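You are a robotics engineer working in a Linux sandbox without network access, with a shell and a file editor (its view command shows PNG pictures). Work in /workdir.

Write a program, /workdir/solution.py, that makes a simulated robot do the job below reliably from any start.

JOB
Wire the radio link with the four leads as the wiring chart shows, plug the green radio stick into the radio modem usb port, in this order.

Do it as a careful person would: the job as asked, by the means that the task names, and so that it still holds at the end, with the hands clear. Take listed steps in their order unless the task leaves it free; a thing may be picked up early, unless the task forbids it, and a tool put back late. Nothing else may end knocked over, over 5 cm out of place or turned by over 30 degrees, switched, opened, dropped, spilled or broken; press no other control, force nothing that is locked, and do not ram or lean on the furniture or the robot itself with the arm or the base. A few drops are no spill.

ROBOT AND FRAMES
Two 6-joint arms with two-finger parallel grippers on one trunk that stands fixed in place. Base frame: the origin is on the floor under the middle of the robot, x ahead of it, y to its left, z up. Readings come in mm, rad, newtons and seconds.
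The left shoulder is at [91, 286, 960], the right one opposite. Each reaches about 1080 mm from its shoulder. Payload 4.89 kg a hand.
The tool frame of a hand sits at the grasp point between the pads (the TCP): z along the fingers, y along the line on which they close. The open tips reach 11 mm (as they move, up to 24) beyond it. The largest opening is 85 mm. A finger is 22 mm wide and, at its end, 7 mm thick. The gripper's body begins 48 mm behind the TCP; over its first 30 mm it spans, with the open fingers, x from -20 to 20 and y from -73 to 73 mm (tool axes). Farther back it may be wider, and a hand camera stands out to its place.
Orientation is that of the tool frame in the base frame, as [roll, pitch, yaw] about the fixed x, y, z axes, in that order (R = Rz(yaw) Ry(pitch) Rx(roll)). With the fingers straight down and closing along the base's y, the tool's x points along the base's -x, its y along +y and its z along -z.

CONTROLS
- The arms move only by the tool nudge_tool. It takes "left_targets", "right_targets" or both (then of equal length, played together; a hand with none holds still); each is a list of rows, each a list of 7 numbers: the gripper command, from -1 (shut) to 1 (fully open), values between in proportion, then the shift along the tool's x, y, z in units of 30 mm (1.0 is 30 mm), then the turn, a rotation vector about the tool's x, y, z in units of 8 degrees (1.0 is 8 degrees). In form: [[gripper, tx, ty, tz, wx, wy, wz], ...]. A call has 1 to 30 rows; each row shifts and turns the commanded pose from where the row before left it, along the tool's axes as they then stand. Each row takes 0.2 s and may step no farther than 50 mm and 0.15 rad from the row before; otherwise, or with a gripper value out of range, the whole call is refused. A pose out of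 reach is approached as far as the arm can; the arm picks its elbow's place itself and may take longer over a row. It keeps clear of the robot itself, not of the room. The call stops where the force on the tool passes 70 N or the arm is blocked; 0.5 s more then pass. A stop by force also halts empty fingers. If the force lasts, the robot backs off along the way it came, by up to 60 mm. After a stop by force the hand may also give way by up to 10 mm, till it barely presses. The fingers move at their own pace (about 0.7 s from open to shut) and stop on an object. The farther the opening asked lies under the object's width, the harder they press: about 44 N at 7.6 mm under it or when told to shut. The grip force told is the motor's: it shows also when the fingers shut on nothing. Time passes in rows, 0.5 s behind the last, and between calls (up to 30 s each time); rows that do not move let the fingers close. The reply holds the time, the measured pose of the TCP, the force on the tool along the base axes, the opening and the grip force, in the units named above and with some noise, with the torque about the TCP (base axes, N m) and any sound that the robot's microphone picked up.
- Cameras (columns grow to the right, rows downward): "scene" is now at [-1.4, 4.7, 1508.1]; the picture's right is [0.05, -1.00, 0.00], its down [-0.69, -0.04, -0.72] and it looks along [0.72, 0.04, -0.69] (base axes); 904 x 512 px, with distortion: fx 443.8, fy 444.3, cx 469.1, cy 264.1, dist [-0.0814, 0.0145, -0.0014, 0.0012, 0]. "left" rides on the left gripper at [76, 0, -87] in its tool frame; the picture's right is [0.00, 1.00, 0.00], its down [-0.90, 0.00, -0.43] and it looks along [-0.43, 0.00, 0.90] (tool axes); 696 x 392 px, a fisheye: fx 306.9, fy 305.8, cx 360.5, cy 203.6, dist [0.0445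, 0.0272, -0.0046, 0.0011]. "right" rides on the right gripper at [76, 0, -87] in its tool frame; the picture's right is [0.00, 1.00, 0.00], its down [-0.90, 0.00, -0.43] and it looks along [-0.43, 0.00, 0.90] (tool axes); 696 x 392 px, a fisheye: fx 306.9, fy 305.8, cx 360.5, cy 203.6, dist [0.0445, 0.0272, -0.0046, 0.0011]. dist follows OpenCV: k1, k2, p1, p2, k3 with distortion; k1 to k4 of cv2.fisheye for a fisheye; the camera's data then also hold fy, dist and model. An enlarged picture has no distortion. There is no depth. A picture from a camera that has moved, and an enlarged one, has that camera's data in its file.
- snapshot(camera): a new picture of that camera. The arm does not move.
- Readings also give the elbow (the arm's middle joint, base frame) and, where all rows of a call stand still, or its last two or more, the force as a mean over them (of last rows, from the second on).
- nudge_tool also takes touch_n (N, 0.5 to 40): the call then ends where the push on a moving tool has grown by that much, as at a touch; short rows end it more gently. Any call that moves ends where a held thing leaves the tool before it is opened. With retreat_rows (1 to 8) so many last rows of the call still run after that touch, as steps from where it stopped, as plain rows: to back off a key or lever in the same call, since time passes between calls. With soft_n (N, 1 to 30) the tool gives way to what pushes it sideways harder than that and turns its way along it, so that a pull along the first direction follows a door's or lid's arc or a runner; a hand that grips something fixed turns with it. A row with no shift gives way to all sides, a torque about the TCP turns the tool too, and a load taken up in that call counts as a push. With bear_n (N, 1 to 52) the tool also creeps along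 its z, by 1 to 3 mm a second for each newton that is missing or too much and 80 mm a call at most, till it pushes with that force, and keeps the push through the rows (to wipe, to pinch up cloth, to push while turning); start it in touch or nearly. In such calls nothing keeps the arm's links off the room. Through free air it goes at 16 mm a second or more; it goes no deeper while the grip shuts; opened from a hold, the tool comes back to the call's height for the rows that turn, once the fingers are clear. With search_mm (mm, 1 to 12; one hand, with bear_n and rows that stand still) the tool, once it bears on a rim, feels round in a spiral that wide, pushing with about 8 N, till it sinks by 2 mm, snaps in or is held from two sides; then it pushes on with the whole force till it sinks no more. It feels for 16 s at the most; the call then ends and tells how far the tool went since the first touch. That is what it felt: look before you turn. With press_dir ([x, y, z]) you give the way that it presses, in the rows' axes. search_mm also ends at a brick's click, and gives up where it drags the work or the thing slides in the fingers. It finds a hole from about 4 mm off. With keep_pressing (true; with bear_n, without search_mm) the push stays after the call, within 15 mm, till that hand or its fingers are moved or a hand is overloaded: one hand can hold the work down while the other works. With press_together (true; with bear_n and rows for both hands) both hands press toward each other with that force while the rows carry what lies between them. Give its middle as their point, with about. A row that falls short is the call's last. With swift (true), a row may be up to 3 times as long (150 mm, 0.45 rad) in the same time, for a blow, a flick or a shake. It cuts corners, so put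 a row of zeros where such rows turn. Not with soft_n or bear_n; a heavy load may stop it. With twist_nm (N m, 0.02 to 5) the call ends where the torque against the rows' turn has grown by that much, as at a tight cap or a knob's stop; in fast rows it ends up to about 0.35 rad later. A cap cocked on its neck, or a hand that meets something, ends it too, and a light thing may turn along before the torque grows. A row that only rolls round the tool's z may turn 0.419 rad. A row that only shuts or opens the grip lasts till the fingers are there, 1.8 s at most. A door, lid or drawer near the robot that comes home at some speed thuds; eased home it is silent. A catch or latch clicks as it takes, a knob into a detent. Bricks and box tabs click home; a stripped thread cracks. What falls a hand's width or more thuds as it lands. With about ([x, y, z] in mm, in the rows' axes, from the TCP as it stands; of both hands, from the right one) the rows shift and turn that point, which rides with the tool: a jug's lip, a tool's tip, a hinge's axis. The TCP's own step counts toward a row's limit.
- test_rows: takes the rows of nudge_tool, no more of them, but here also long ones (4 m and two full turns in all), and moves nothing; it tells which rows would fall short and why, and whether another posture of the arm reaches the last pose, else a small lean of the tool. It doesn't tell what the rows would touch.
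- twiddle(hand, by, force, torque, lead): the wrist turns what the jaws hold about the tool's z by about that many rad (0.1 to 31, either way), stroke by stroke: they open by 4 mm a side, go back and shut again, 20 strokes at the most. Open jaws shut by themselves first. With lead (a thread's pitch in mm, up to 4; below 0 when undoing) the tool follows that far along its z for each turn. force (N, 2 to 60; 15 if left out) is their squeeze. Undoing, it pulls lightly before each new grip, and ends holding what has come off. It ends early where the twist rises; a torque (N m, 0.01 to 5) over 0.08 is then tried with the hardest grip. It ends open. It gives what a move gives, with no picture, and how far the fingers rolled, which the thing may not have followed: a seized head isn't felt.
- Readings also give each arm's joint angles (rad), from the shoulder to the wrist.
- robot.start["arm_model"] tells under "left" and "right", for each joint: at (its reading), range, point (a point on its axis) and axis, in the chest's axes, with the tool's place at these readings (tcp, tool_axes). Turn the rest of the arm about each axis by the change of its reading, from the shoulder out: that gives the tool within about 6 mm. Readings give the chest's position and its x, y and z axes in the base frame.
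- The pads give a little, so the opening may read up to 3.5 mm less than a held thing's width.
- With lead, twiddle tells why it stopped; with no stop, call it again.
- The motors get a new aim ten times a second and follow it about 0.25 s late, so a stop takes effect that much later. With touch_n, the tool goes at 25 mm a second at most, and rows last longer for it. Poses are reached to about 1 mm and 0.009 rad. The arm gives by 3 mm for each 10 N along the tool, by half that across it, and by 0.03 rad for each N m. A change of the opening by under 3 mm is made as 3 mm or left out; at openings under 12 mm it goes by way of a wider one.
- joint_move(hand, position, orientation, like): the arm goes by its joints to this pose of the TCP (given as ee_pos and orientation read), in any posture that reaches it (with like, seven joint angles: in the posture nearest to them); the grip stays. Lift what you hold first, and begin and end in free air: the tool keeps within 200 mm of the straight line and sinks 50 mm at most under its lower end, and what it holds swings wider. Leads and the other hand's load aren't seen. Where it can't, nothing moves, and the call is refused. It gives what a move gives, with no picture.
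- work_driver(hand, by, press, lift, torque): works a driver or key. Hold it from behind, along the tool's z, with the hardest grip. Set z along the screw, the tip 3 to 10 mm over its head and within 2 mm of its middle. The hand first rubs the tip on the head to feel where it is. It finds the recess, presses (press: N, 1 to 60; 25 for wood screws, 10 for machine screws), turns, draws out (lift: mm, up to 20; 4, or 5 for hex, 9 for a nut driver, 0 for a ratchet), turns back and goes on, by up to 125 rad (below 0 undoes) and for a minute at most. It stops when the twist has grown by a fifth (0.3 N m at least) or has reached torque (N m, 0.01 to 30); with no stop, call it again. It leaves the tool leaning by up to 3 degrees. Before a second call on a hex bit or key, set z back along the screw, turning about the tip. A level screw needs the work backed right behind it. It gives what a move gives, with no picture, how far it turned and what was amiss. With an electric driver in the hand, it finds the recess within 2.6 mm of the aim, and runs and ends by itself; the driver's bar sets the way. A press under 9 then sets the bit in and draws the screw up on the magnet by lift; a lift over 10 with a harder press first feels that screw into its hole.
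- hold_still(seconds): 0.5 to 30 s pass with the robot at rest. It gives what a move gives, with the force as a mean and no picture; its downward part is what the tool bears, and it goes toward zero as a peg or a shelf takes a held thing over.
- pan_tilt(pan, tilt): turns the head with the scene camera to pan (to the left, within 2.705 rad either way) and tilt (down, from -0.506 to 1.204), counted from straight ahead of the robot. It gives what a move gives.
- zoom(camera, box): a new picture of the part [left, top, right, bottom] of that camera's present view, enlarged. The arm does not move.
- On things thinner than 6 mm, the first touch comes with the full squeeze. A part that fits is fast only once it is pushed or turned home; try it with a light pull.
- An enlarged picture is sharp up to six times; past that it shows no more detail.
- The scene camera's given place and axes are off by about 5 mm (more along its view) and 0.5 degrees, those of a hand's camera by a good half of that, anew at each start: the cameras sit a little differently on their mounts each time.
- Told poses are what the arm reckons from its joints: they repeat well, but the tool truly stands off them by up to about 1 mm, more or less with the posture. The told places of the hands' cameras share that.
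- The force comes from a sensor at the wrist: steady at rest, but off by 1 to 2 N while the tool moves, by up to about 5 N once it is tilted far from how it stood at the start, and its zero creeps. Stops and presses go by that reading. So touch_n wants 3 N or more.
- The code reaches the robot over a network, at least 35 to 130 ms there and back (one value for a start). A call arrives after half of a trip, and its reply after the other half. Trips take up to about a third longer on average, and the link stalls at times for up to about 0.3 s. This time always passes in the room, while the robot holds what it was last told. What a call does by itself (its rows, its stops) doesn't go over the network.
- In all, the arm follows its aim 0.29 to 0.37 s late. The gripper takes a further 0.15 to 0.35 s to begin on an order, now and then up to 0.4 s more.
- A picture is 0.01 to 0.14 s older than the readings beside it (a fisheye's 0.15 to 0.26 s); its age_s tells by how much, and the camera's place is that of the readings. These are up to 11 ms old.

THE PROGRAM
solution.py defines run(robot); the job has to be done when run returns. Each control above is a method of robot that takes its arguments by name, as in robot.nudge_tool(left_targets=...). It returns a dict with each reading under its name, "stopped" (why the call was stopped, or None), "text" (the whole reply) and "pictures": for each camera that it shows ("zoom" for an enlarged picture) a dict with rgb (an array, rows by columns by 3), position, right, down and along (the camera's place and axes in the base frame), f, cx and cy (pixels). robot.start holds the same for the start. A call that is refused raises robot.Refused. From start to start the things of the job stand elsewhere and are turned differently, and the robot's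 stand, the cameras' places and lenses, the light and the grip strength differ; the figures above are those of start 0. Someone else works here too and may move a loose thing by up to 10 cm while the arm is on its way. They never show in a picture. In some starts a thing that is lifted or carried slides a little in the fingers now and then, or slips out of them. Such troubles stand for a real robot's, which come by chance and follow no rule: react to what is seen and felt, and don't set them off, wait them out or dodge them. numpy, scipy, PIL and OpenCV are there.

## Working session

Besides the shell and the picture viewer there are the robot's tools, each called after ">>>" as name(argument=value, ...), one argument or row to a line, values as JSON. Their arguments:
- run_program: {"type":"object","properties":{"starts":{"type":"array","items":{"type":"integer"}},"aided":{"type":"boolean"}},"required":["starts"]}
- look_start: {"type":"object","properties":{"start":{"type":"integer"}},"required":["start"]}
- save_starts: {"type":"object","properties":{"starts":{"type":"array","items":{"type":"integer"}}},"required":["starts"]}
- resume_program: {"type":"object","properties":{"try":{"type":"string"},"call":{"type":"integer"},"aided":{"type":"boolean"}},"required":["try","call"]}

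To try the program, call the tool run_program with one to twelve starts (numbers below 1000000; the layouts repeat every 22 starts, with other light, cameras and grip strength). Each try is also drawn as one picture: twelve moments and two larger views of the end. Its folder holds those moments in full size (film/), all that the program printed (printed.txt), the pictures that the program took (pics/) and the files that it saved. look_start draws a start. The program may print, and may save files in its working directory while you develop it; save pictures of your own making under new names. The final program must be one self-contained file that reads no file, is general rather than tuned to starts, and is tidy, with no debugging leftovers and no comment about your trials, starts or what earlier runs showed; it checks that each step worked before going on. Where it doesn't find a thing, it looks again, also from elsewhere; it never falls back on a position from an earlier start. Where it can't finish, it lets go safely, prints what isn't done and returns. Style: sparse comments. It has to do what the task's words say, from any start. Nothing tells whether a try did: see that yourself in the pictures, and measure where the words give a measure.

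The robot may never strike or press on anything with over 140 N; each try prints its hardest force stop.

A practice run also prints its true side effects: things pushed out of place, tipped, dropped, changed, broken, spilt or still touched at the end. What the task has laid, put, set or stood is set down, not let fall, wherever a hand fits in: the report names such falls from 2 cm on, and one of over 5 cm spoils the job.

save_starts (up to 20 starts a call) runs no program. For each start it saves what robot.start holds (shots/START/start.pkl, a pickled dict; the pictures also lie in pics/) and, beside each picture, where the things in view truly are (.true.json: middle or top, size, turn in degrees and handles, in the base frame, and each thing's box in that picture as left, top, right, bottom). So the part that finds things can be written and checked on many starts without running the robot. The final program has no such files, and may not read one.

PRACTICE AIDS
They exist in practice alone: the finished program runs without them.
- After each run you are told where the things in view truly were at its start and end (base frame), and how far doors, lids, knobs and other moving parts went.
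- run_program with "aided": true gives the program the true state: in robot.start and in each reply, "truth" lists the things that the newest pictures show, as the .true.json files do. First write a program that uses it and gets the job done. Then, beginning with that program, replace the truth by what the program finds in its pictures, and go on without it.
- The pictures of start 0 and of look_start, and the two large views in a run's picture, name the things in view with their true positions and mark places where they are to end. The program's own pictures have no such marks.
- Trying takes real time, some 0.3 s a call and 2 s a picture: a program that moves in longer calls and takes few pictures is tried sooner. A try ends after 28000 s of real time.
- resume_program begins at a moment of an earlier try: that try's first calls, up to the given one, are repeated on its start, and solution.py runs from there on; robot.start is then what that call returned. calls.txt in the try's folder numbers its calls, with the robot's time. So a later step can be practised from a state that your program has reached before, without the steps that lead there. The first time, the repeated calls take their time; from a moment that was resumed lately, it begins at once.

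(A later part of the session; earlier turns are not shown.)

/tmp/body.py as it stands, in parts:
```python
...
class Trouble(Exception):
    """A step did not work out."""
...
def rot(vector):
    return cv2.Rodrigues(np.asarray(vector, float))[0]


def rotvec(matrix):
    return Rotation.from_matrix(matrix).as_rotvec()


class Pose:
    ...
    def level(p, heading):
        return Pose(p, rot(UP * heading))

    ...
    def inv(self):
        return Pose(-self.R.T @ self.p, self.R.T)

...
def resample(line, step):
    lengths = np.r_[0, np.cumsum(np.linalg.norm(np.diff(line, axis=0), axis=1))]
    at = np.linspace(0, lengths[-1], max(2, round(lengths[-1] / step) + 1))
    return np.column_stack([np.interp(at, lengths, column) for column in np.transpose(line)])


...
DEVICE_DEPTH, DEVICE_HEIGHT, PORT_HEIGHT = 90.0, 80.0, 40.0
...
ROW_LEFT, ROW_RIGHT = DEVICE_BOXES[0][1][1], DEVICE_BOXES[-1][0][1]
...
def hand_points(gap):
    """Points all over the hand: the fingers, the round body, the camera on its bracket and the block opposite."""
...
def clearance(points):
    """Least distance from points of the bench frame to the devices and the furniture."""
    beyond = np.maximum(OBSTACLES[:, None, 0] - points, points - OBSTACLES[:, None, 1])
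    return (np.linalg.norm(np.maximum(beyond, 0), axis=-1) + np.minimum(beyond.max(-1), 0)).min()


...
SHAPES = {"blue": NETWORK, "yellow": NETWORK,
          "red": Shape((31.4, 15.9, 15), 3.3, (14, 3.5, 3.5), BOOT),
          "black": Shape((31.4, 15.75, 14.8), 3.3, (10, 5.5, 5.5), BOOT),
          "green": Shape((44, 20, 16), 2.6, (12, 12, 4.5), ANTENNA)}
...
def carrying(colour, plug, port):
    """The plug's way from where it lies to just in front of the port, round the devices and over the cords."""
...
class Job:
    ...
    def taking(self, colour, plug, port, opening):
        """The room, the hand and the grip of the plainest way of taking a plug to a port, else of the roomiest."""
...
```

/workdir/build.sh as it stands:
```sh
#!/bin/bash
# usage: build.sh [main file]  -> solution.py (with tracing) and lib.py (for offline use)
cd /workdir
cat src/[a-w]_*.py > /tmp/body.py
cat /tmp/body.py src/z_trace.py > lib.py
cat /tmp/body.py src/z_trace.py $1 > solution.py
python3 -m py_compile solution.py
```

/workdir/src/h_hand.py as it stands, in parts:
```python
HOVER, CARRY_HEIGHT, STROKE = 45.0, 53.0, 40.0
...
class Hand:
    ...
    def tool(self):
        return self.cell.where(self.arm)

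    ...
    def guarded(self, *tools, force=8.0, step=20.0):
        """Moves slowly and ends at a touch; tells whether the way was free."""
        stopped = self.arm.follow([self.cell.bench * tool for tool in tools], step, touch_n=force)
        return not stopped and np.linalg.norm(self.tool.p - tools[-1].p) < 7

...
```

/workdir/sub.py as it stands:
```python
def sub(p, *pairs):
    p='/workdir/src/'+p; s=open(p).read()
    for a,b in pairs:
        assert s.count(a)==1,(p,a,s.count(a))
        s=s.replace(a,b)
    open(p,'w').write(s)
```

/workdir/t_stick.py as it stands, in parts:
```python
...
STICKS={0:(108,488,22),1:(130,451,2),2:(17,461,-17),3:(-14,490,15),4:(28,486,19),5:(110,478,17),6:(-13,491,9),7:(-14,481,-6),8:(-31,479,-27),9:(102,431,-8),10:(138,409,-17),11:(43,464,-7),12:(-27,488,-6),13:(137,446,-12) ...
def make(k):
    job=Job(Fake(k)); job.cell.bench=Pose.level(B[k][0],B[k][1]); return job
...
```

```bash
cd /workdir && cat t_stick3.py; grep -n "def carrying" -A8 src/h_hand.py; grep -n "carrying(" src/[a-w]*.py; grep -n "def carry" -A9 src/h_hand.py | tail -10; cat src/x_fault.py | head -40
```

```text
from t_stick import *
log=[]
lib.trace=lambda *a: log.append(" ".join(map(lib._fmt,a)))
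Hand.plug_in=lambda *a: None; Hand.shove=lambda s,c,p,g,st: p.shifted(p.R@st*0.83); Hand.inspect=lambda *a: True; Hand.hover_over=lambda s,c,p,g: p
for k,(a,s,h) in list(STICKS.items())+[(9,(79,448,-40)),(9,(70,440,-25)),(9,(70,425,5)),(15,(60,425,8))]:
    job=make(k); log.clear(); t=time.time()
    try: job.plug_in('green',Pose.level([a,s,8],np.radians(h)),'USB',np.zeros((0,3)))
    except Trouble as e: log.append(str(e))
    print(k,round(time.time()-t,1),' | '.join(l.replace('shoving ','').replace('taking green USB left','T') for l in log))
38:def carrying(colour, plug, port):
39-    """The plug's way from where it lies to just in front of the port, round the devices and over the cords."""
40-    front = seat(colour, port).shifted([SHAPES[colour].half[0] - SHAPES[colour].tip - 6, 0, 1])
41-    x, y, _ = plug.p
42-    lane = min(x, -75), max(y, ROW_LEFT + 16 + 40 * abs(np.sin(plug.heading))) if x > 0 and y > 0 else y
43-    return [*(Pose([*point, CARRY_HEIGHT], plug.R) for point in ((x, y), (x, lane[1]), lane)),
44-            *(Pose([x, front.p[1], CARRY_HEIGHT]) for x in (max(lane[0], -110), front.p[0] - 10)), front]
45-
46-
src/h_hand.py:38:def carrying(colour, plug, port):
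src/h_hand.py:175:        *way, front = carrying(self.colour, self.plug, port)
src/h_hand.py:191:        self.carry(*carrying(self.colour, self.plug, STICK_PORT)[:3], Pose([*place.p[:2], CARRY_HEIGHT]))
src/i_job.py:59:            tools = [pose * grip.inv() for pose in (held, *carrying(colour, held, port), seat(colour, port))]
139:    def carry(self, *plugs):
140-        tools = [plug * self.grip.inv() for plug in plugs]
141-        if self.cell.room(self.arm, tools, round(self.arm.gap)) < 0.5:
142-            raise Trouble(f"the {self.colour} plug sits badly in the hand")
143-        if not self.guarded(*tools, force=8):
144-            raise Trouble(f"the {self.colour} plug was caught or lost on its way")
145-
146-    def let_go(self):
147-        """Opens a little and draws the fingers out the way they point."""
148-        self.arm.fingers(max(self.arm.gap + 11, min(self.arm.opening, OPEN)))

_run = run
def run(robot):
    rng = np.random.default_rng(int(robot.start["pictures"]["scene"]["rgb"].sum()))
    mode = FAULT_MODE(rng)
    count = {"lead": 0, "plug": 0}
    lead_at = set(rng.choice(5, 1).tolist()) if mode == "lead" else set()
    plug_at = set(rng.choice(8, 2, replace=False).tolist()) if mode == "plug" else set()
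    stick = [True]
    follow, transfer, plug_in = Arm.follow, Hand.transfer, Hand.plug_in
    armed = {}
    def faulty(self, poses, step=40.0, **options):
        if armed.get("skip", -1) == 0 and self.opening == 0 and len(poses) > 3:
            armed.clear(); rows = self.rows(poses, step); n = max(1, int(len(rows) * rng.uniform(0.3, 1.0)))
            for part in np.array_split(rows[:n], -(-n // 30)): self.call(part, **options)
            self.fingers(34); self.fingers(0)
            trace("FAULT", self.pose.p); print("fault at", self.pose.p.round())
            return "the held thing left the tool"
        if armed and self.opening == 0 and len(poses) > 3: armed["skip"] -= 1
        return follow(self, poses, step, **options)
    def t(self, *a):
        if count["lead"] in lead_at: armed["skip"] = int(rng.integers(2))
        count["lead"] += 1
        try: return transfer(self, *a)
        finally: armed.clear()
    def p(self, port):
        if count["plug"] in plug_at or port == "USB" and stick and stick.pop(): armed["skip"] = 0
        count["plug"] += 1
        try: return plug_in(self, port)
        finally: armed.clear()
    Arm.follow, Hand.transfer, Hand.plug_in = faulty, t, p
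    _run(robot)
FAULT_MODE = lambda rng: rng.choice(["lead", "plug"])
```

```bash
cd /workdir && head -20 t_stick.py && cat > t_lane.py <<'E'
from t_stick import *
rng=np.random.default_rng(1); out=[]
cases=[(k,a,s,h) for k,(a,s,h) in STICKS.items()]+[(int(rng.choice([0,5,9])),rng.uniform(-60,150),rng.uniform(380,515),rng.uniform(-35,35)) for _ in range(70)]
jobs={}
for k,a,s,h in cases:
    job=jobs.setdefault(k,None) or make(k); jobs[k]=job
    plug=Pose.level([a,s,8],np.radians(h)); sh=SHAPES['green']; body=np.concatenate([sh.body,sh.tail,sh.nose])
    if clearance(plug(body))<1: continue
    room,hand,grip=job.taking('green',plug,'USB',32)
    if room<3.5: out.append((k,a,s,h,room,np.nan,np.nan)); continue
    way=[plug,*carrying('green',plug,'USB')]; dense=[]
    for p,q in zip(way,way[1:]):
        dense+=[Pose(p.p+(q.p-p.p)*t,p.R@rot(rotvec(p.R.T@q.R)*t)) for t in np.linspace(0,1,12)]
    out.append((k,a,s,h,room,min(clearance((p*grip.inv())(hand_points(20))) for p in dense),min(clearance(p(body)) for p in dense)))
out=np.array(out); print(len(out),'direct',np.isfinite(out[:,5]).sum(),'of layouts',np.isfinite(out[:len(STICKS),5]).sum())
np.set_printoptions(suppress=True,linewidth=150); print(out[(out[:,5]<3)|(out[:,6]<3)].round(1))
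E
python3 t_lane.py
```

```text
import os,sys,time,pickle; os.environ['OFFLINE']='0'
import lib; from lib import *
B=pickle.load(open('benches.pkl','rb'))
class Fake:
    def __init__(s,k): s.start=pickle.load(open(f'shots/{k}/start.pkl','rb'))
STICKS={0:(108,488,22),1:(130,451,2),2:(17,461,-17),3:(-14,490,15),4:(28,486,19),5:(110,478,17),6:(-13,491,9),7:(-14,481,-6),8:(-31,479,-27),9:(102,431,-8),10:(138,409,-17),11:(43,464,-7),12:(-27,488,-6),13:(137,446,-12),14:(-22,426,-15),15:(48,436,-14),16:(22,448,-4),17:(-1,459,12),18:(100,473,-17),19:(15,479,13),20:(100,432,-12),21:(-9,438,17)}
def make(k):
    job=Job(Fake(k)); job.cell.bench=Pose.level(B[k][0],B[k][1]); return job
if __name__=='__main__':
  # roll check
  job=make(9); arm=job.cell.arms['left']; print(arm.posture(arm.pose)[:3], job.cell.robot.start['left_joint angles'], arm.upper+arm.fore)
  import glob
  for f in glob.glob('runs/015_*/rows.pkl')[:1]:
    rows=pickle.load(open(f,'rb'))
    print('false ok',[(round(job.cell.arms[s].posture(Pose(p,R))[0]),t[40:75]) for s,p,R,_,_,t in rows if job.cell.arms[s].posture(Pose(p,R))[0]>8 and 'every' not in t])
  for hand in job.hands:
    for flip in (0,np.pi):
        s=job.free_slots(hand,flip,170); print(hand.arm.side,round(flip),s[:1],s[-1:],len(s))
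  for k,(a,s,h) in STICKS.items():
    job=make(k); c=job.cell; arm=c.arms['left']; plug=Pose.level([a,s,8],np.radians(h)); out=[]
73 direct 53 of layouts 17
[[ 10.  138.  409.  -17.    5.6   2.8   6. ]
 [ 14.  -22.  426.  -15.   12.9  13.2   1.6]
 [  0.  -17.3 415.4  17.5   4.4   4.4   1.9]
 [  0.  139.9 400.8   0.7   5.6  -8.    3.9]]
```

```bash
cd /workdir && python3 - <<'E'
from sub import sub
sub('h_hand.py',
('''    lane = min(x, -75), max(y, ROW_LEFT + 16 + 40 * abs(np.sin(plug.heading))) if x > 0 and y > 0 else y
    return [*(Pose([*point, CARRY_HEIGHT], plug.R) for point in ((x, y), (x, lane[1]), lane)),
            *(Pose([x, front.p[1], CARRY_HEIGHT]) for x in (max(lane[0], -110), front.p[0] - 10)), front]
''','''    lane = max(y, ROW_LEFT + 42 + 35 * abs(np.sin(plug.heading))) if x > 0 and y > 0 else y
    out = [(x, y), (x, lane), *((ahead, lane) for ahead in (DEVICE_DEPTH, DEVICE_DEPTH / 2, 0, -75) if ahead < x)]
    return [*(Pose([*point, CARRY_HEIGHT], plug.R) for point in out),
            *(Pose([x, front.p[1], CARRY_HEIGHT]) for x in (max(out[-1][0], -110), front.p[0] - 10)), front]
'''),
('STICK_PORT)[:3], Pose','STICK_PORT)[:-3], Pose'),
('''        if not self.guarded(*tools, force=8):
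            raise Trouble(f"the {self.colour} plug was caught or lost on its way")
''','''        way = resample([tool.p for tool in (self.tool, *tools)], 5)
        if not self.guarded(*tools, force=8):
            nearest = np.linalg.norm(way - self.tool.p, axis=1).argmin()
            self.guarded(Pose(way[max(nearest - 5, 0)], self.tool.R), force=12)
            raise Trouble(f"the {self.colour} plug was caught or lost on its way")
'''))
E
./build.sh; python3 t_lane.py; sed -i 's/for _ in range(70)/for _ in range(260)/' t_lane.py; python3 t_lane.py; python3 t_stick3.py | cut -c1-200
```

```text
73 direct 53 of layouts 17
[[ 14.  -22.  426.  -15.   12.9  13.2   1.6]
 [  0.  -17.3 415.4  17.5   4.4   4.4   1.9]]
210 direct 138 of layouts 17
[[ 14.  -22.  426.  -15.   12.9  13.2   1.6]
 [  0.  -17.3 415.4  17.5   4.4   4.4   1.9]]Traceback (most recent call last):
  File "/workdir/t_stick3.py", line 7, in <module>
    try: job.plug_in('green',Pose.level([a,s,8],np.radians(h)),'USB',np.zeros((0,3)))
         ~~~~~~~~~~~^^^^^^^^^^^^^^^^^^^^^^^^^^^^^^^^^^^^^^^^^^^^^^^^^^^^^^^^^^^^^^^^^
  File "/workdir/lib.py", line 1538, in plug_in
    hand = self.take(colour, plug, port, discs)
  File "/workdir/lib.py", line 1531, in take
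    hand.close_on(colour, plug, grip)
    ~~~~~~~~~~~~~^^^^^^^^^^^^^^^^^^^^
  File "/workdir/lib.py", line 1216, in close_on
    self.cell.move(arm, tool.shifted(UP * 22), exact=True)
    ~~~~~~~~~~~~~~^^^^^^^^^^^^^^^^^^^^^^^^^^^^^^^^^^^^^^^^
  File "/workdir/lib.py", line 810, in move
    arm.move(*(self.bench * tool for tool in tools), **options)
    ~~~~~~~~^^^^^^^^^^^^^^^^^^^^^^^^^^^^^^^^^^^^^^^^^^^^^^^^^^^
  File "/workdir/lib.py", line 397, in move
    stopped = self.follow(poses, step)
  File "/workdir/lib.py", line 391, in follow
    stopped = self.call(part, **options)
  File "/workdir/lib.py", line 352, in call
    self.reply = self.robot.nudge_tool(**{self.side + "_targets": rows}, **options)
                 ^^^^^^^^^^^^^^^^^^^^^
AttributeError: 'Fake' object has no attribute 'nudge_tool'
```

```bash
cd /workdir && python3 final.py && cp solution.py old/final_046.py && rm -rf old/src_046 && cp -r src old/src_046 && wc -l solution.py && diff old/final_043.py solution.py
```

```text
unused global _
unused global _
unused global _
undefined set()
1695 lines; over 125: []
[]
1694 solution.py
1144,1146c1144,1147
<     lane = min(x, -75), max(y, ROW_LEFT + 16 + 40 * abs(np.sin(plug.heading))) if x > 0 and y > 0 else y
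<     return [*(Pose([*point, CARRY_HEIGHT], plug.R) for point in ((x, y), (x, lane[1]), lane)),
<             *(Pose([x, front.p[1], CARRY_HEIGHT]) for x in (max(lane[0], -110), front.p[0] - 10)), front]
---
>     lane = max(y, ROW_LEFT + 42 + 35 * abs(np.sin(plug.heading))) if x > 0 and y > 0 else y
>     out = [(x, y), (x, lane), *((ahead, lane) for ahead in (DEVICE_DEPTH, DEVICE_DEPTH / 2, 0, -75) if ahead < x)]
>     return [*(Pose([*point, CARRY_HEIGHT], plug.R) for point in out),
>             *(Pose([x, front.p[1], CARRY_HEIGHT]) for x in (max(out[-1][0], -110), front.p[0] - 10)), front]
1238a1240
>         way = resample([tool.p for tool in (self.tool, *tools)], 5)
1239a1242,1243
>             nearest = np.linalg.norm(way - self.tool.p, axis=1).argmin()
>             self.guarded(Pose(way[max(nearest - 5, 0)], self.tool.R), force=12)
1285c1289
<         self.carry(*carrying(self.colour, self.plug, STICK_PORT)[:3], Pose([*place.p[:2], CARRY_HEIGHT]))
---
>         self.carry(*carrying(self.colour, self.plug, STICK_PORT)[:-3], Pose([*place.p[:2], CARRY_HEIGHT]))
```

>>> run_program(
  starts=[142,164,145,141,133,132,146,150,152,137,147,149],
)

```text
start 142: the program ran to its end; ended at 926 s after 426 calls; force stops 0; side effects: none; picture: runs/046_start142/film.png
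truly, at the start (base frame, mm): blue network lead middle [611.0, 254.0, 743.0]; blue network plug middle [729.0, 266.0, 747.0], turned -111.0 degrees; blue network plug middle [692.0, 168.0, 747.0], turned -111.0 degrees; red trigger lead middle [706.0, 140.0, 743.0]; red trigger plug middle [815.0, 187.0, 747.0], turned -93.0 degrees; red trigger plug middle [810.0, 83.0, 747.0], turned -93.0 degrees; black power lead middle [679.0, 12.0, 743.0]; black power plug middle [795.0, 28.0, 747.0], turned -108.0 degrees; black power plug middle [762.0, -70.0, 747.0], turned -108.0 degrees; yellow network lead middle [737.0, -252.0, 743.0]; yellow network plug middle [817.0, -165.0, 747.0], turned -69.0 degrees; yellow network plug middle [855.0, -262.0, 747.0], turned -69.0 degrees
truly, at the end (base frame, mm): blue network lead middle [776.0, -13.0, 763.0]; blue network plug middle [880.0, 41.0, 780.0], turned -90.0 degrees; blue network plug middle [880.0, -68.0, 780.0], turned -90.0 degrees; red trigger lead middle [776.0, -148.0, 760.0]; red trigger plug middle [881.0, -112.0, 780.0], turned -90.0 degrees; red trigger plug middle [881.0, -186.0, 779.0], turned -90.0 degrees; black power lead middle [776.0, 303.0, 761.0]; black power plug middle [879.0, 338.0, 780.0], turned -90.0 degrees; black power plug middle [879.0, 268.0, 780.0], turned -90.0 degrees; yellow network lead middle [776.0, 134.0, 762.0]; yellow network plug middle [881.0, 186.0, 780.0], turned -90.0 degrees; yellow network plug middle [880.0, 81.0, 780.0], turned -90.0 degrees; green radio stick middle [864.0, 226.0, 781.0], turned -90.0 degrees; radio modem usb port middle [901.0, 227.0, 780.0], turned -90.0 degrees
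truly, parts that move: top tool drawer unit drawer slides from 0 (shut) to 405 (open) mm: 0 at the start, 0 to 0 on the way, 0 at the end; second tool drawer unit drawer slides from 0 (shut) to 405 (open) mm: 0 at the start, 0 to 0 on the way, 0 at the end

start 164: the program ran to its end; ended at 778 s after 380 calls; force stops 0; side effects: none; picture: runs/046_start164/film.png
truly, at the start (base frame, mm): blue network lead middle [611.0, 254.0, 743.0]; blue network plug middle [729.0, 266.0, 747.0], turned -111.0 degrees; blue network plug middle [692.0, 168.0, 747.0], turned -111.0 degrees; red trigger lead middle [706.0, 140.0, 743.0]; red trigger plug middle [815.0, 187.0, 747.0], turned -93.0 degrees; red trigger plug middle [810.0, 83.0, 747.0], turned -93.0 degrees; black power lead middle [679.0, 12.0, 743.0]; black power plug middle [795.0, 28.0, 747.0], turned -108.0 degrees; black power plug middle [762.0, -70.0, 747.0], turned -108.0 degrees; yellow network lead middle [737.0, -252.0, 743.0]; yellow network plug middle [817.0, -165.0, 747.0], turned -69.0 degrees; yellow network plug middle [855.0, -262.0, 747.0], turned -69.0 degrees; green radio stick middle [1028.0, 411.0, 748.0], turned -107.0 degrees
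truly, at the end (base frame, mm): blue network lead middle [776.0, -13.0, 766.0]; blue network plug middle [880.0, 42.0, 780.0], turned -90.0 degrees; blue network plug middle [880.0, -68.0, 780.0], turned -90.0 degrees; red trigger lead middle [776.0, -149.0, 763.0]; red trigger plug middle [881.0, -112.0, 780.0], turned -90.0 degrees; red trigger plug middle [881.0, -186.0, 780.0], turned -90.0 degrees; black power lead middle [776.0, 303.0, 761.0]; black power plug middle [879.0, 338.0, 780.0], turned -90.0 degrees; black power plug middle [879.0, 268.0, 780.0], turned -90.0 degrees; yellow network lead middle [776.0, 134.0, 762.0]; yellow network plug middle [880.0, 186.0, 780.0], turned -90.0 degrees; yellow network plug middle [880.0, 81.0, 780.0], turned -90.0 degrees; green radio stick middle [864.0, 227.0, 781.0], turned -90.0 degrees; radio modem usb port middle [901.0, 227.0, 780.0], turned -90.0 degrees
truly, parts that move: top tool drawer unit drawer slides from 0 (shut) to 405 (open) mm: 0 at the start, 0 to 0 on the way, 0 at the end; second tool drawer unit drawer slides from 0 (shut) to 405 (open) mm: 0 at the start, 0 to 0 on the way, 0 at the end

start 145: the program ran to its end; ended at 874 s after 415 calls; force stops 0; side effects: none; picture: runs/046_start145/film.png
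truly, at the start (base frame, mm): blue network lead middle [611.0, 277.0, 743.0]; blue network plug middle [711.0, 340.0, 747.0], turned -84.0 degrees; blue network plug middle [722.0, 236.0, 747.0], turned -84.0 degrees; red trigger lead middle [709.0, 293.0, 752.0]; red trigger plug middle [806.0, 359.0, 747.0], turned -83.0 degrees; red trigger plug middle [819.0, 256.0, 747.0], turned -83.0 degrees; black power lead middle [641.0, 61.0, 743.0]; black power plug middle [744.0, 117.0, 747.0], turned -88.0 degrees; black power plug middle [748.0, 13.0, 747.0], turned -88.0 degrees; yellow network lead middle [720.0, -119.0, 743.0]; yellow network plug middle [815.0, -47.0, 747.0], turned -79.0 degrees; yellow network plug middle [835.0, -149.0, 747.0], turned -79.0 degrees; green radio stick middle [1027.0, 497.0, 748.0], turned -102.0 degrees
truly, at the end (base frame, mm): blue network lead middle [776.0, 35.0, 765.0]; blue network plug middle [880.0, 91.0, 780.0], turned -90.0 degrees; blue network plug middle [880.0, -18.0, 780.0], turned -90.0 degrees; red trigger lead middle [776.0, -102.0, 772.0]; red trigger plug middle [881.0, -62.0, 780.0], turned -90.0 degrees; red trigger plug middle [881.0, -136.0, 780.0], turned -90.0 degrees; black power lead middle [778.0, 366.0, 762.0]; black power plug middle [879.0, 388.0, 780.0], turned -90.0 degrees; black power plug middle [879.0, 318.0, 780.0], turned -90.0 degrees; yellow network lead middle [777.0, 184.0, 762.0]; yellow network plug middle [881.0, 236.0, 780.0], turned -90.0 degrees; yellow network plug middle [881.0, 131.0, 780.0], turned -90.0 degrees; green radio stick middle [864.0, 277.0, 781.0], turned -90.0 degrees; radio modem usb port middle [901.0, 277.0, 780.0], turned -90.0 degrees
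truly, parts that move: top tool drawer unit drawer slides from 0 (shut) to 405 (open) mm: 0 at the start, 0 to 0 on the way, 0 at the end; second tool drawer unit drawer slides from 0 (shut) to 405 (open) mm: 0 at the start, 0 to 0 on the way, 0 at the end

start 141: the program ran to its end; ended at 1055 s after 501 calls; force stops 0; side effects: none; picture: runs/046_start141/film.png
truly, at the start (base frame, mm): blue network lead middle [720.0, 434.0, 743.0]; blue network plug middle [838.0, 446.0, 747.0], turned -110.0 degrees; blue network plug middle [802.0, 348.0, 747.0], turned -110.0 degrees; red trigger lead middle [637.0, 309.0, 743.0]; red trigger plug middle [754.0, 291.0, 747.0], turned -125.0 degrees; red trigger plug middle [695.0, 205.0, 747.0], turned -124.0 degrees; black power lead middle [531.0, 316.0, 745.0]; black power plug middle [640.0, 266.0, 748.0], turned -139.0 degrees; black power plug middle [552.0, 201.0, 747.0], turned -143.0 degrees; yellow network lead middle [384.0, 86.0, 743.0]; yellow network plug middle [489.0, 32.0, 747.0], turned -143.0 degrees; yellow network plug middle [406.0, -30.0, 747.0], turned -143.0 degrees
truly, at the end (base frame, mm): blue network lead middle [540.0, 148.0, 762.0]; blue network plug middle [652.0, 114.0, 780.0], turned -135.0 degrees; blue network plug middle [574.0, 36.0, 780.0], turned -135.0 degrees; red trigger lead middle [444.0, 53.0, 761.0]; red trigger plug middle [544.0, 5.0, 780.0], turned -135.0 degrees; red trigger plug middle [491.0, -47.0, 780.0], turned -135.0 degrees; black power lead middle [758.0, 368.0, 763.0]; black power plug middle [860.0, 325.0, 780.0], turned -135.0 degrees; black power plug middle [811.0, 275.0, 780.0], turned -135.0 degrees; yellow network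 lead middle [644.0, 253.0, 761.0]; yellow network plug middle [754.0, 216.0, 780.0], turned -135.0 degrees; yellow network plug middle [681.0, 143.0, 780.0], turned -135.0 degrees; green radio stick middle [772.0, 256.0, 780.0], turned -135.0 degrees
truly, parts that move: top tool drawer unit drawer slides from 0 (shut) to 405 (open) mm: 0 at the start, 0 to 0 on the way, 0 at the end; second tool drawer unit drawer slides from 0 (shut) to 405 (open) mm: 0 at the start, 0 to 0 on the way, 0 at the end

start 133: the program ran to its end; ended at 840 s after 422 calls; force stops 0; side effects: none; picture: runs/046_start133/film.png
truly, at the start (base frame, mm): blue network lead middle [815.0, 469.0, 743.0]; blue network plug middle [922.0, 419.0, 747.0], turned -141.0 degrees; blue network plug middle [842.0, 354.0, 747.0], turned -141.0 degrees; red trigger lead middle [579.0, 304.0, 745.0]; red trigger plug middle [694.0, 276.0, 747.0], turned -130.0 degrees; red trigger plug middle [628.0, 196.0, 748.0], turned -130.0 degrees; black power lead middle [611.0, 262.0, 743.0]; black power plug middle [702.0, 187.0, 747.0], turned -156.0 degrees; black power plug middle [606.0, 146.0, 747.0], turned -154.0 degrees; yellow network lead middle [362.0, 102.0, 743.0]; yellow network plug middle [477.0, 73.0, 747.0], turned -130.0 degrees; yellow network plug middle [410.0, -6.0, 747.0], turned -130.0 degrees; green radio stick middle [1040.0, 305.0, 748.0], turned -133.0 degrees
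truly, at the end (base frame, mm): blue network lead middle [540.0, 149.0, 762.0]; blue network plug middle [652.0, 114.0, 780.0], turned -135.0 degrees; blue network plug middle [575.0, 36.0, 780.0], turned -135.0 degrees; red trigger lead middle [443.0, 53.0, 760.0]; red trigger plug middle [544.0, 5.0, 780.0], turned -135.0 degrees; red trigger plug middle [491.0, -47.0, 780.0], turned -135.0 degrees; black power lead middle [764.0, 373.0, 762.0]; black power plug middle [860.0, 325.0, 780.0], turned -135.0 degrees; black power plug middle [811.0, 275.0, 780.0], turned -135.0 degrees; yellow network lead middle [644.0, 254.0, 766.0]; yellow network plug middle [754.0, 216.0, 780.0], turned -135.0 degrees; yellow network plug middle [680.0, 142.0, 780.0], turned -135.0 degrees; green radio stick middle [772.0, 257.0, 780.0], turned -135.0 degrees; radio modem usb port middle [798.0, 231.0, 780.0], turned -135.0 degrees
truly, parts that move: top tool drawer unit drawer slides from 0 (shut) to 405 (open) mm: 0 at the start, 0 to 0 on the way, 0 at the end
Setback: something is in the fingers' way at the yellow plug

start 132: the program ran to its end; ended at 1208 s after 568 calls; force stops 0; side effects: none; picture: runs/046_start132/film.png
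truly, at the start (base frame, mm): blue network lead middle [738.0, 422.0, 743.0]; blue network plug middle [855.0, 400.0, 747.0], turned -127.0 degrees; blue network plug middle [792.0, 317.0, 747.0], turned -127.0 degrees; red trigger lead middle [682.0, 144.0, 743.0]; red trigger plug middle [783.0, 205.0, 747.0], turned -85.0 degrees; red trigger plug middle [793.0, 101.0, 747.0], turned -85.0 degrees; black power lead middle [613.0, 73.0, 744.0]; black power plug middle [705.0, 147.0, 748.0], turned -76.0 degrees; black power plug middle [726.0, 46.0, 747.0], turned -75.0 degrees; yellow network lead middle [682.0, -231.0, 743.0]; yellow network plug middle [772.0, -155.0, 747.0], turned -76.0 degrees; yellow network plug middle [798.0, -256.0, 747.0], turned -76.0 degrees; green radio stick middle [998.0, 486.0, 748.0], turned -68.0 degrees; yellow cleaning cloth middle [819.0, 708.0, 851.0], its own corners [[948.0, 849.0, 851.0], [688.0, 839.0, 851.0], [695.0, 576.0, 851.0], [954.0, 586.0, 852.0]], 100% lying open
truly, at the end (base frame, mm): blue network lead middle [777.0, -13.0, 760.0]; blue network plug middle [881.0, 41.0, 780.0], turned -90.0 degrees; blue network plug middle [880.0, -68.0, 780.0], turned -90.0 degrees; red trigger lead middle [776.0, -149.0, 761.0]; red trigger plug middle [881.0, -112.0, 780.0], turned -90.0 degrees; red trigger plug middle [881.0, -186.0, 780.0], turned -90.0 degrees; black power lead middle [778.0, 313.0, 760.0]; black power plug middle [879.0, 338.0, 780.0], turned -90.0 degrees; black power plug middle [879.0, 268.0, 780.0], turned -90.0 degrees; yellow network lead middle [777.0, 134.0, 762.0]; yellow network plug middle [881.0, 185.0, 780.0], turned -90.0 degrees; yellow network plug middle [881.0, 81.0, 780.0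], turned -90.0 degrees; green radio stick middle [865.0, 226.0, 780.0], turned -90.0 degrees; radio modem usb port middle [901.0, 227.0, 780.0], turned -90.0 degrees
truly, parts that move: top tool drawer unit drawer slides from 0 (shut) to 405 (open) mm: 0 at the start, 0 to 0 on the way, 0 at the end
Setback: the fingers did not close cleanly on the black plug
Setback: the fingers did not close cleanly on the black plug
Setback: the fingers did not close cleanly on the black plug
Setback: the fingers did not close cleanly on the black plug
Setback: the fingers did not close cleanly on the black plug
Setback: the fingers did not close cleanly on the black plug
Setback: the fingers did not close cleanly on the black plug
Setback: the fingers did not close cleanly on the black plug
Setback: the fingers did not close cleanly on the black plug
Setback: the black plug did not click into DC

start 146: the program ran to its end; ended at 1072 s after 522 calls; force stops 0; side effects: none; picture: runs/046_start146/film.png
truly, at the start (base frame, mm): blue network lead middle [599.0, 315.0, 742.0]; blue network plug middle [713.0, 348.0, 747.0], turned -100.0 degrees; blue network plug middle [695.0, 246.0, 747.0], turned -100.0 degrees; red trigger lead middle [727.0, 128.0, 743.0]; red trigger plug middle [821.0, 200.0, 747.0], turned -78.0 degrees; red trigger plug middle [843.0, 99.0, 747.0], turned -78.0 degrees; black power lead middle [685.0, -63.0, 744.0]; black power plug middle [744.0, 45.0, 747.0], turned -52.0 degrees; black power plug middle [794.0, -45.0, 748.0], turned -49.0 degrees; yellow network lead middle [728.0, -145.0, 745.0]; yellow network plug middle [836.0, -94.0, 747.0], turned -88.0 degrees; yellow network plug middle [834.0, -197.0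, 747.0], turned -92.0 degrees; green radio stick middle [868.0, 427.0, 748.0], turned -105.0 degrees
truly, at the end (base frame, mm): blue network lead middle [777.0, -13.0, 762.0]; blue network plug middle [881.0, 41.0, 780.0], turned -90.0 degrees; blue network plug middle [880.0, -68.0, 780.0], turned -90.0 degrees; red trigger lead middle [776.0, -150.0, 761.0]; red trigger plug middle [881.0, -112.0, 780.0], turned -90.0 degrees; red trigger plug middle [881.0, -186.0, 780.0], turned -90.0 degrees; black power lead middle [777.0, 309.0, 761.0]; black power plug middle [879.0, 338.0, 780.0], turned -90.0 degrees; black power plug middle [879.0, 268.0, 780.0], turned -90.0 degrees; yellow network lead middle [777.0, 133.0, 761.0]; yellow network plug middle [881.0, 185.0, 780.0], turned -90.0 degrees; yellow network plug middle [881.0, 81.0, 780.0], turned -90.0 degrees; green radio stick middle [865.0, 226.0, 780.0], turned -90.0 degrees; radio modem usb port middle [901.0, 227.0, 780.0], turned -90.0 degrees
truly, parts that move: top tool drawer unit drawer slides from 0 (shut) to 405 (open) mm: 0 at the start, 0 to 0 on the way, 0 at the end
Setback: a black plug is nowhere to be seen
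Setback: a black plug is nowhere to be seen

start 150: the program ran to its end; ended at 843 s after 412 calls; force stops 0; side effects: none; picture: runs/046_start150/film.png
truly, at the start (base frame, mm): blue network lead middle [797.0, 491.0, 743.0]; blue network plug middle [860.0, 391.0, 747.0], turned -174.0 degrees; blue network plug middle [757.0, 379.0, 747.0], turned -174.0 degrees; red trigger lead middle [595.0, 317.0, 745.0]; red trigger plug middle [706.0, 270.0, 747.0], turned -140.0 degrees; red trigger plug middle [625.0, 204.0, 747.0], turned -135.0 degrees; black power lead middle [526.0, 254.0, 743.0]; black power plug middle [644.0, 256.0, 747.0], turned -117.0 degrees; black power plug middle [597.0, 161.0, 747.0], turned -116.0 degrees; yellow network lead middle [394.0, 120.0, 743.0]; yellow network plug middle [461.0, 22.0, 747.0], turned -172.0 degrees; yellow network plug middle [358.0, 7.0, 747.0], turned -172.0 degrees; green radio stick middle [1036.0, 343.0, 748.0], turned -152.0 degrees
truly, at the end (base frame, mm): blue network lead middle [539.0, 148.0, 764.0]; blue network plug middle [652.0, 114.0, 780.0], turned -135.0 degrees; blue network plug middle [574.0, 36.0, 780.0], turned -135.0 degrees; red trigger lead middle [444.0, 53.0, 761.0]; red trigger plug middle [544.0, 5.0, 780.0], turned -135.0 degrees; red trigger plug middle [491.0, -47.0, 780.0], turned -135.0 degrees; black power lead middle [763.0, 373.0, 761.0]; black power plug middle [860.0, 325.0, 780.0], turned -135.0 degrees; black power plug middle [811.0, 275.0, 780.0], turned -135.0 degrees; yellow network lead middle [644.0, 253.0, 763.0]; yellow network plug middle [754.0, 216.0, 780.0], turned -135.0 degrees; yellow network plug middle [680.0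, 142.0, 780.0], turned -135.0 degrees; green radio stick middle [772.0, 257.0, 780.0], turned -135.0 degrees; radio modem usb port middle [798.0, 231.0, 780.0], turned -135.0 degrees
truly, parts that move: top tool drawer unit drawer slides from 0 (shut) to 405 (open) mm: 0 at the start, 0 to 0 on the way, 0 at the end

start 152: the program ran to its end; ended at 829 s after 419 calls; force stops 0; side effects: none; picture: runs/046_start152/film.png
truly, at the start (base frame, mm): blue network lead middle [630.0, 480.0, 743.0]; blue network plug middle [748.0, 463.0, 747.0], turned -124.0 degrees; blue network plug middle [688.0, 377.0, 748.0], turned -124.0 degrees; red trigger lead middle [686.0, 393.0, 743.0]; red trigger plug middle [779.0, 320.0, 747.0], turned -154.0 degrees; red trigger plug middle [686.0, 274.0, 747.0], turned -154.0 degrees; black power lead middle [547.0, 236.0, 743.0]; black power plug middle [621.0, 146.0, 747.0], turned -167.0 degrees; black power plug middle [520.0, 122.0, 747.0], turned -167.0 degrees; yellow network lead middle [346.0, 92.0, 743.0]; yellow network plug middle [454.0, 45.0, 747.0], turned -139.0 degrees; yellow network plug middle [375.0, -23.0, 747.0], turned -139.0 degrees; green radio stick middle [1007.0, 314.0, 748.0], turned -147.0 degrees
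truly, at the end (base frame, mm): blue network lead middle [540.0, 148.0, 761.0]; blue network plug middle [652.0, 114.0, 780.0], turned -135.0 degrees; blue network plug middle [574.0, 36.0, 780.0], turned -135.0 degrees; red trigger lead middle [443.0, 53.0, 760.0]; red trigger plug middle [544.0, 5.0, 780.0], turned -135.0 degrees; red trigger plug middle [491.0, -47.0, 780.0], turned -135.0 degrees; black power lead middle [764.0, 373.0, 761.0]; black power plug middle [860.0, 325.0, 780.0], turned -135.0 degrees; black power plug middle [811.0, 275.0, 780.0], turned -135.0 degrees; yellow network lead middle [644.0, 253.0, 761.0]; yellow network plug middle [754.0, 216.0, 780.0], turned -135.0 degrees; yellow network plug middle [681.0, 143.0, 780.0], turned -135.0 degrees; green radio stick middle [772.0, 257.0, 780.0], turned -135.0 degrees; radio modem usb port middle [798.0, 231.0, 780.0], turned -135.0 degrees
truly, parts that move: top tool drawer unit drawer slides from 0 (shut) to 405 (open) mm: 0 at the start, 0 to 0 on the way, 0 at the end; second tool drawer unit drawer slides from 0 (shut) to 405 (open) mm: 0 at the start, 0 to 0 on the way, 0 at the end

start 137: the program ran to its end; ended at 778 s after 399 calls; force stops 0; side effects: none; picture: runs/046_start137/film.png
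truly, at the start (base frame, mm): blue network lead middle [698.0, 372.0, 745.0]; blue network plug middle [794.0, 447.0, 747.0], turned -77.0 degrees; blue network plug middle [810.0, 347.0, 748.0], turned -76.0 degrees; red trigger lead middle [663.0, 266.0, 745.0]; red trigger plug middle [773.0, 275.0, 747.0], turned -115.0 degrees; red trigger plug middle [750.0, 179.0, 747.0], turned -111.0 degrees; black power lead middle [748.0, 66.0, 743.0]; black power plug middle [864.0, 80.0, 747.0], turned -109.0 degrees; black power plug middle [830.0, -18.0, 747.0], turned -109.0 degrees; yellow network lead middle [699.0, -199.0, 743.0]; yellow network plug middle [779.0, -112.0, 747.0], turned -69.0 degrees; yellow network plug middle [817.0, -208.0, 747.0], turned -68.0 degrees; green radio stick middle [1000.0, 526.0, 748.0], turned -73.0 degrees; yellow cleaning cloth middle [819.0, 758.0, 851.0], its own corners [[948.0, 899.0, 851.0], [688.0, 889.0, 851.0], [695.0, 626.0, 851.0], [954.0, 636.0, 852.0]], 100% lying open
truly, at the end (base frame, mm): blue network lead middle [777.0, 35.0, 763.0]; blue network plug middle [880.0, 91.0, 780.0], turned -90.0 degrees; blue network plug middle [880.0, -18.0, 780.0], turned -90.0 degrees; red trigger lead middle [775.0, -99.0, 768.0]; red trigger plug middle [881.0, -136.0, 780.0], turned 90.0 degrees; red trigger plug middle [881.0, -62.0, 780.0], turned 90.0 degrees; black power lead middle [776.0, 353.0, 762.0]; black power plug middle [879.0, 388.0, 780.0], turned -90.0 degrees; black power plug middle [879.0, 318.0, 780.0], turned -90.0 degrees; yellow network lead middle [776.0, 184.0, 762.0]; yellow network plug middle [881.0, 236.0, 780.0], turned -90.0 degrees; yellow network plug middle [881.0, 131.0, 780.0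], turned -90.0 degrees; green radio stick middle [864.0, 277.0, 781.0], turned -90.0 degrees; radio modem usb port middle [901.0, 277.0, 780.0], turned -90.0 degrees
truly, parts that move: top tool drawer unit drawer slides from 0 (shut) to 405 (open) mm: 0 at the start, 0 to 0 on the way, 0 at the end
Setback: the fingers did not close cleanly on the green plug

start 147: the program ran to its end; ended at 1035 s after 491 calls; force stops 0; side effects: none; picture: runs/046_start147/film.png
truly, at the start (base frame, mm): blue network lead middle [700.0, 333.0, 743.0]; blue network plug middle [805.0, 388.0, 747.0], turned -88.0 degrees; blue network plug middle [808.0, 284.0, 747.0], turned -88.0 degrees; red trigger lead middle [730.0, 0.0, 743.0]; red trigger plug middle [809.0, 92.0, 747.0], turned -62.0 degrees; red trigger plug middle [845.0, -5.0, 747.0], turned -66.0 degrees; black power lead middle [632.0, 2.0, 744.0]; black power plug middle [725.0, 72.0, 747.0], turned -80.0 degrees; black power plug middle [745.0, -33.0, 748.0], turned -81.0 degrees; yellow network lead middle [664.0, -206.0, 743.0]; yellow network plug middle [728.0, -106.0, 747.0], turned -58.0 degrees; yellow network plug middle [782.0, -194.0, 747.0], turned -58.0 degrees; green radio stick middle [938.0, 437.0, 748.0], turned -104.0 degrees; yellow cleaning cloth middle [819.0, 708.0, 851.0], its own corners [[948.0, 849.0, 851.0], [688.0, 839.0, 851.0], [695.0, 576.0, 851.0], [954.0, 586.0, 852.0]], 100% lying open
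truly, at the end (base frame, mm): blue network lead middle [777.0, -14.0, 763.0]; blue network plug middle [881.0, 41.0, 780.0], turned -90.0 degrees; blue network plug middle [880.0, -68.0, 780.0], turned -90.0 degrees; red trigger lead middle [776.0, -149.0, 761.0]; red trigger plug middle [881.0, -112.0, 780.0], turned -90.0 degrees; red trigger plug middle [881.0, -186.0, 780.0], turned -90.0 degrees; black power lead middle [778.0, 315.0, 760.0]; black power plug middle [879.0, 338.0, 780.0], turned -90.0 degrees; black power plug middle [879.0, 268.0, 780.0], turned -90.0 degrees; yellow network lead middle [777.0, 134.0, 760.0]; yellow network plug middle [881.0, 185.0, 780.0], turned -90.0 degrees; yellow network plug middle [881.0, 81.0, 780.0], turned -90.0 degrees; green radio stick middle [865.0, 226.0, 780.0], turned -90.0 degrees; radio modem usb port middle [901.0, 227.0, 780.0], turned -90.0 degrees
truly, parts that move: top tool drawer unit drawer slides from 0 (shut) to 405 (open) mm: 0 at the start, 0 to 0 on the way, 0 at the end
Setback: the black plug did not click into DC

start 149: the program ran to its end; ended at 858 s after 408 calls; force stops 0; side effects: none; picture: runs/046_start149/film.png
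truly, at the start (base frame, mm): blue network lead middle [656.0, 412.0, 743.0]; blue network plug middle [766.0, 456.0, 747.0], turned -94.0 degrees; blue network plug middle [758.0, 353.0, 747.0], turned -94.0 degrees; red trigger lead middle [698.0, 283.0, 743.0]; red trigger plug middle [815.0, 299.0, 747.0], turned -108.0 degrees; red trigger plug middle [783.0, 200.0, 747.0], turned -108.0 degrees; black power lead middle [656.0, 30.0, 744.0]; black power plug middle [755.0, 93.0, 747.0], turned -84.0 degrees; black power plug middle [765.0, -11.0, 748.0], turned -83.0 degrees; yellow network lead middle [752.0, 24.0, 743.0]; yellow network plug middle [865.0, 60.0, 747.0], turned -99.0 degrees; yellow network plug middle [849.0, -43.0, 747.0], turned -99.0 degrees; green radio stick middle [889.0, 508.0, 748.0], turned -78.0 degrees; yellow cleaning cloth middle [819.0, 758.0, 851.0], its own corners [[948.0, 899.0, 851.0], [688.0, 889.0, 851.0], [695.0, 626.0, 851.0], [954.0, 636.0, 852.0]], 100% lying open
truly, at the end (base frame, mm): blue network lead middle [777.0, 36.0, 763.0]; blue network plug middle [881.0, 91.0, 780.0], turned -90.0 degrees; blue network plug middle [881.0, -18.0, 780.0], turned -90.0 degrees; red trigger lead middle [776.0, -99.0, 761.0]; red trigger plug middle [881.0, -62.0, 780.0], turned -90.0 degrees; red trigger plug middle [881.0, -136.0, 780.0], turned -90.0 degrees; black power lead middle [777.0, 359.0, 761.0]; black power plug middle [879.0, 388.0, 780.0], turned -90.0 degrees; black power plug middle [879.0, 318.0, 780.0], turned -90.0 degrees; yellow network lead middle [777.0, 184.0, 761.0]; yellow network plug middle [881.0, 235.0, 780.0], turned -90.0 degrees; yellow network plug middle [881.0, 131.0, 780.0],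 turned -90.0 degrees; green radio stick middle [865.0, 277.0, 780.0], turned -90.0 degrees; radio modem usb port middle [901.0, 277.0, 780.0], turned -90.0 degrees
truly, parts that move: top tool drawer unit drawer slides from 0 (shut) to 405 (open) mm: 0 at the start, 0 to 0 on the way, 0 at the end
```

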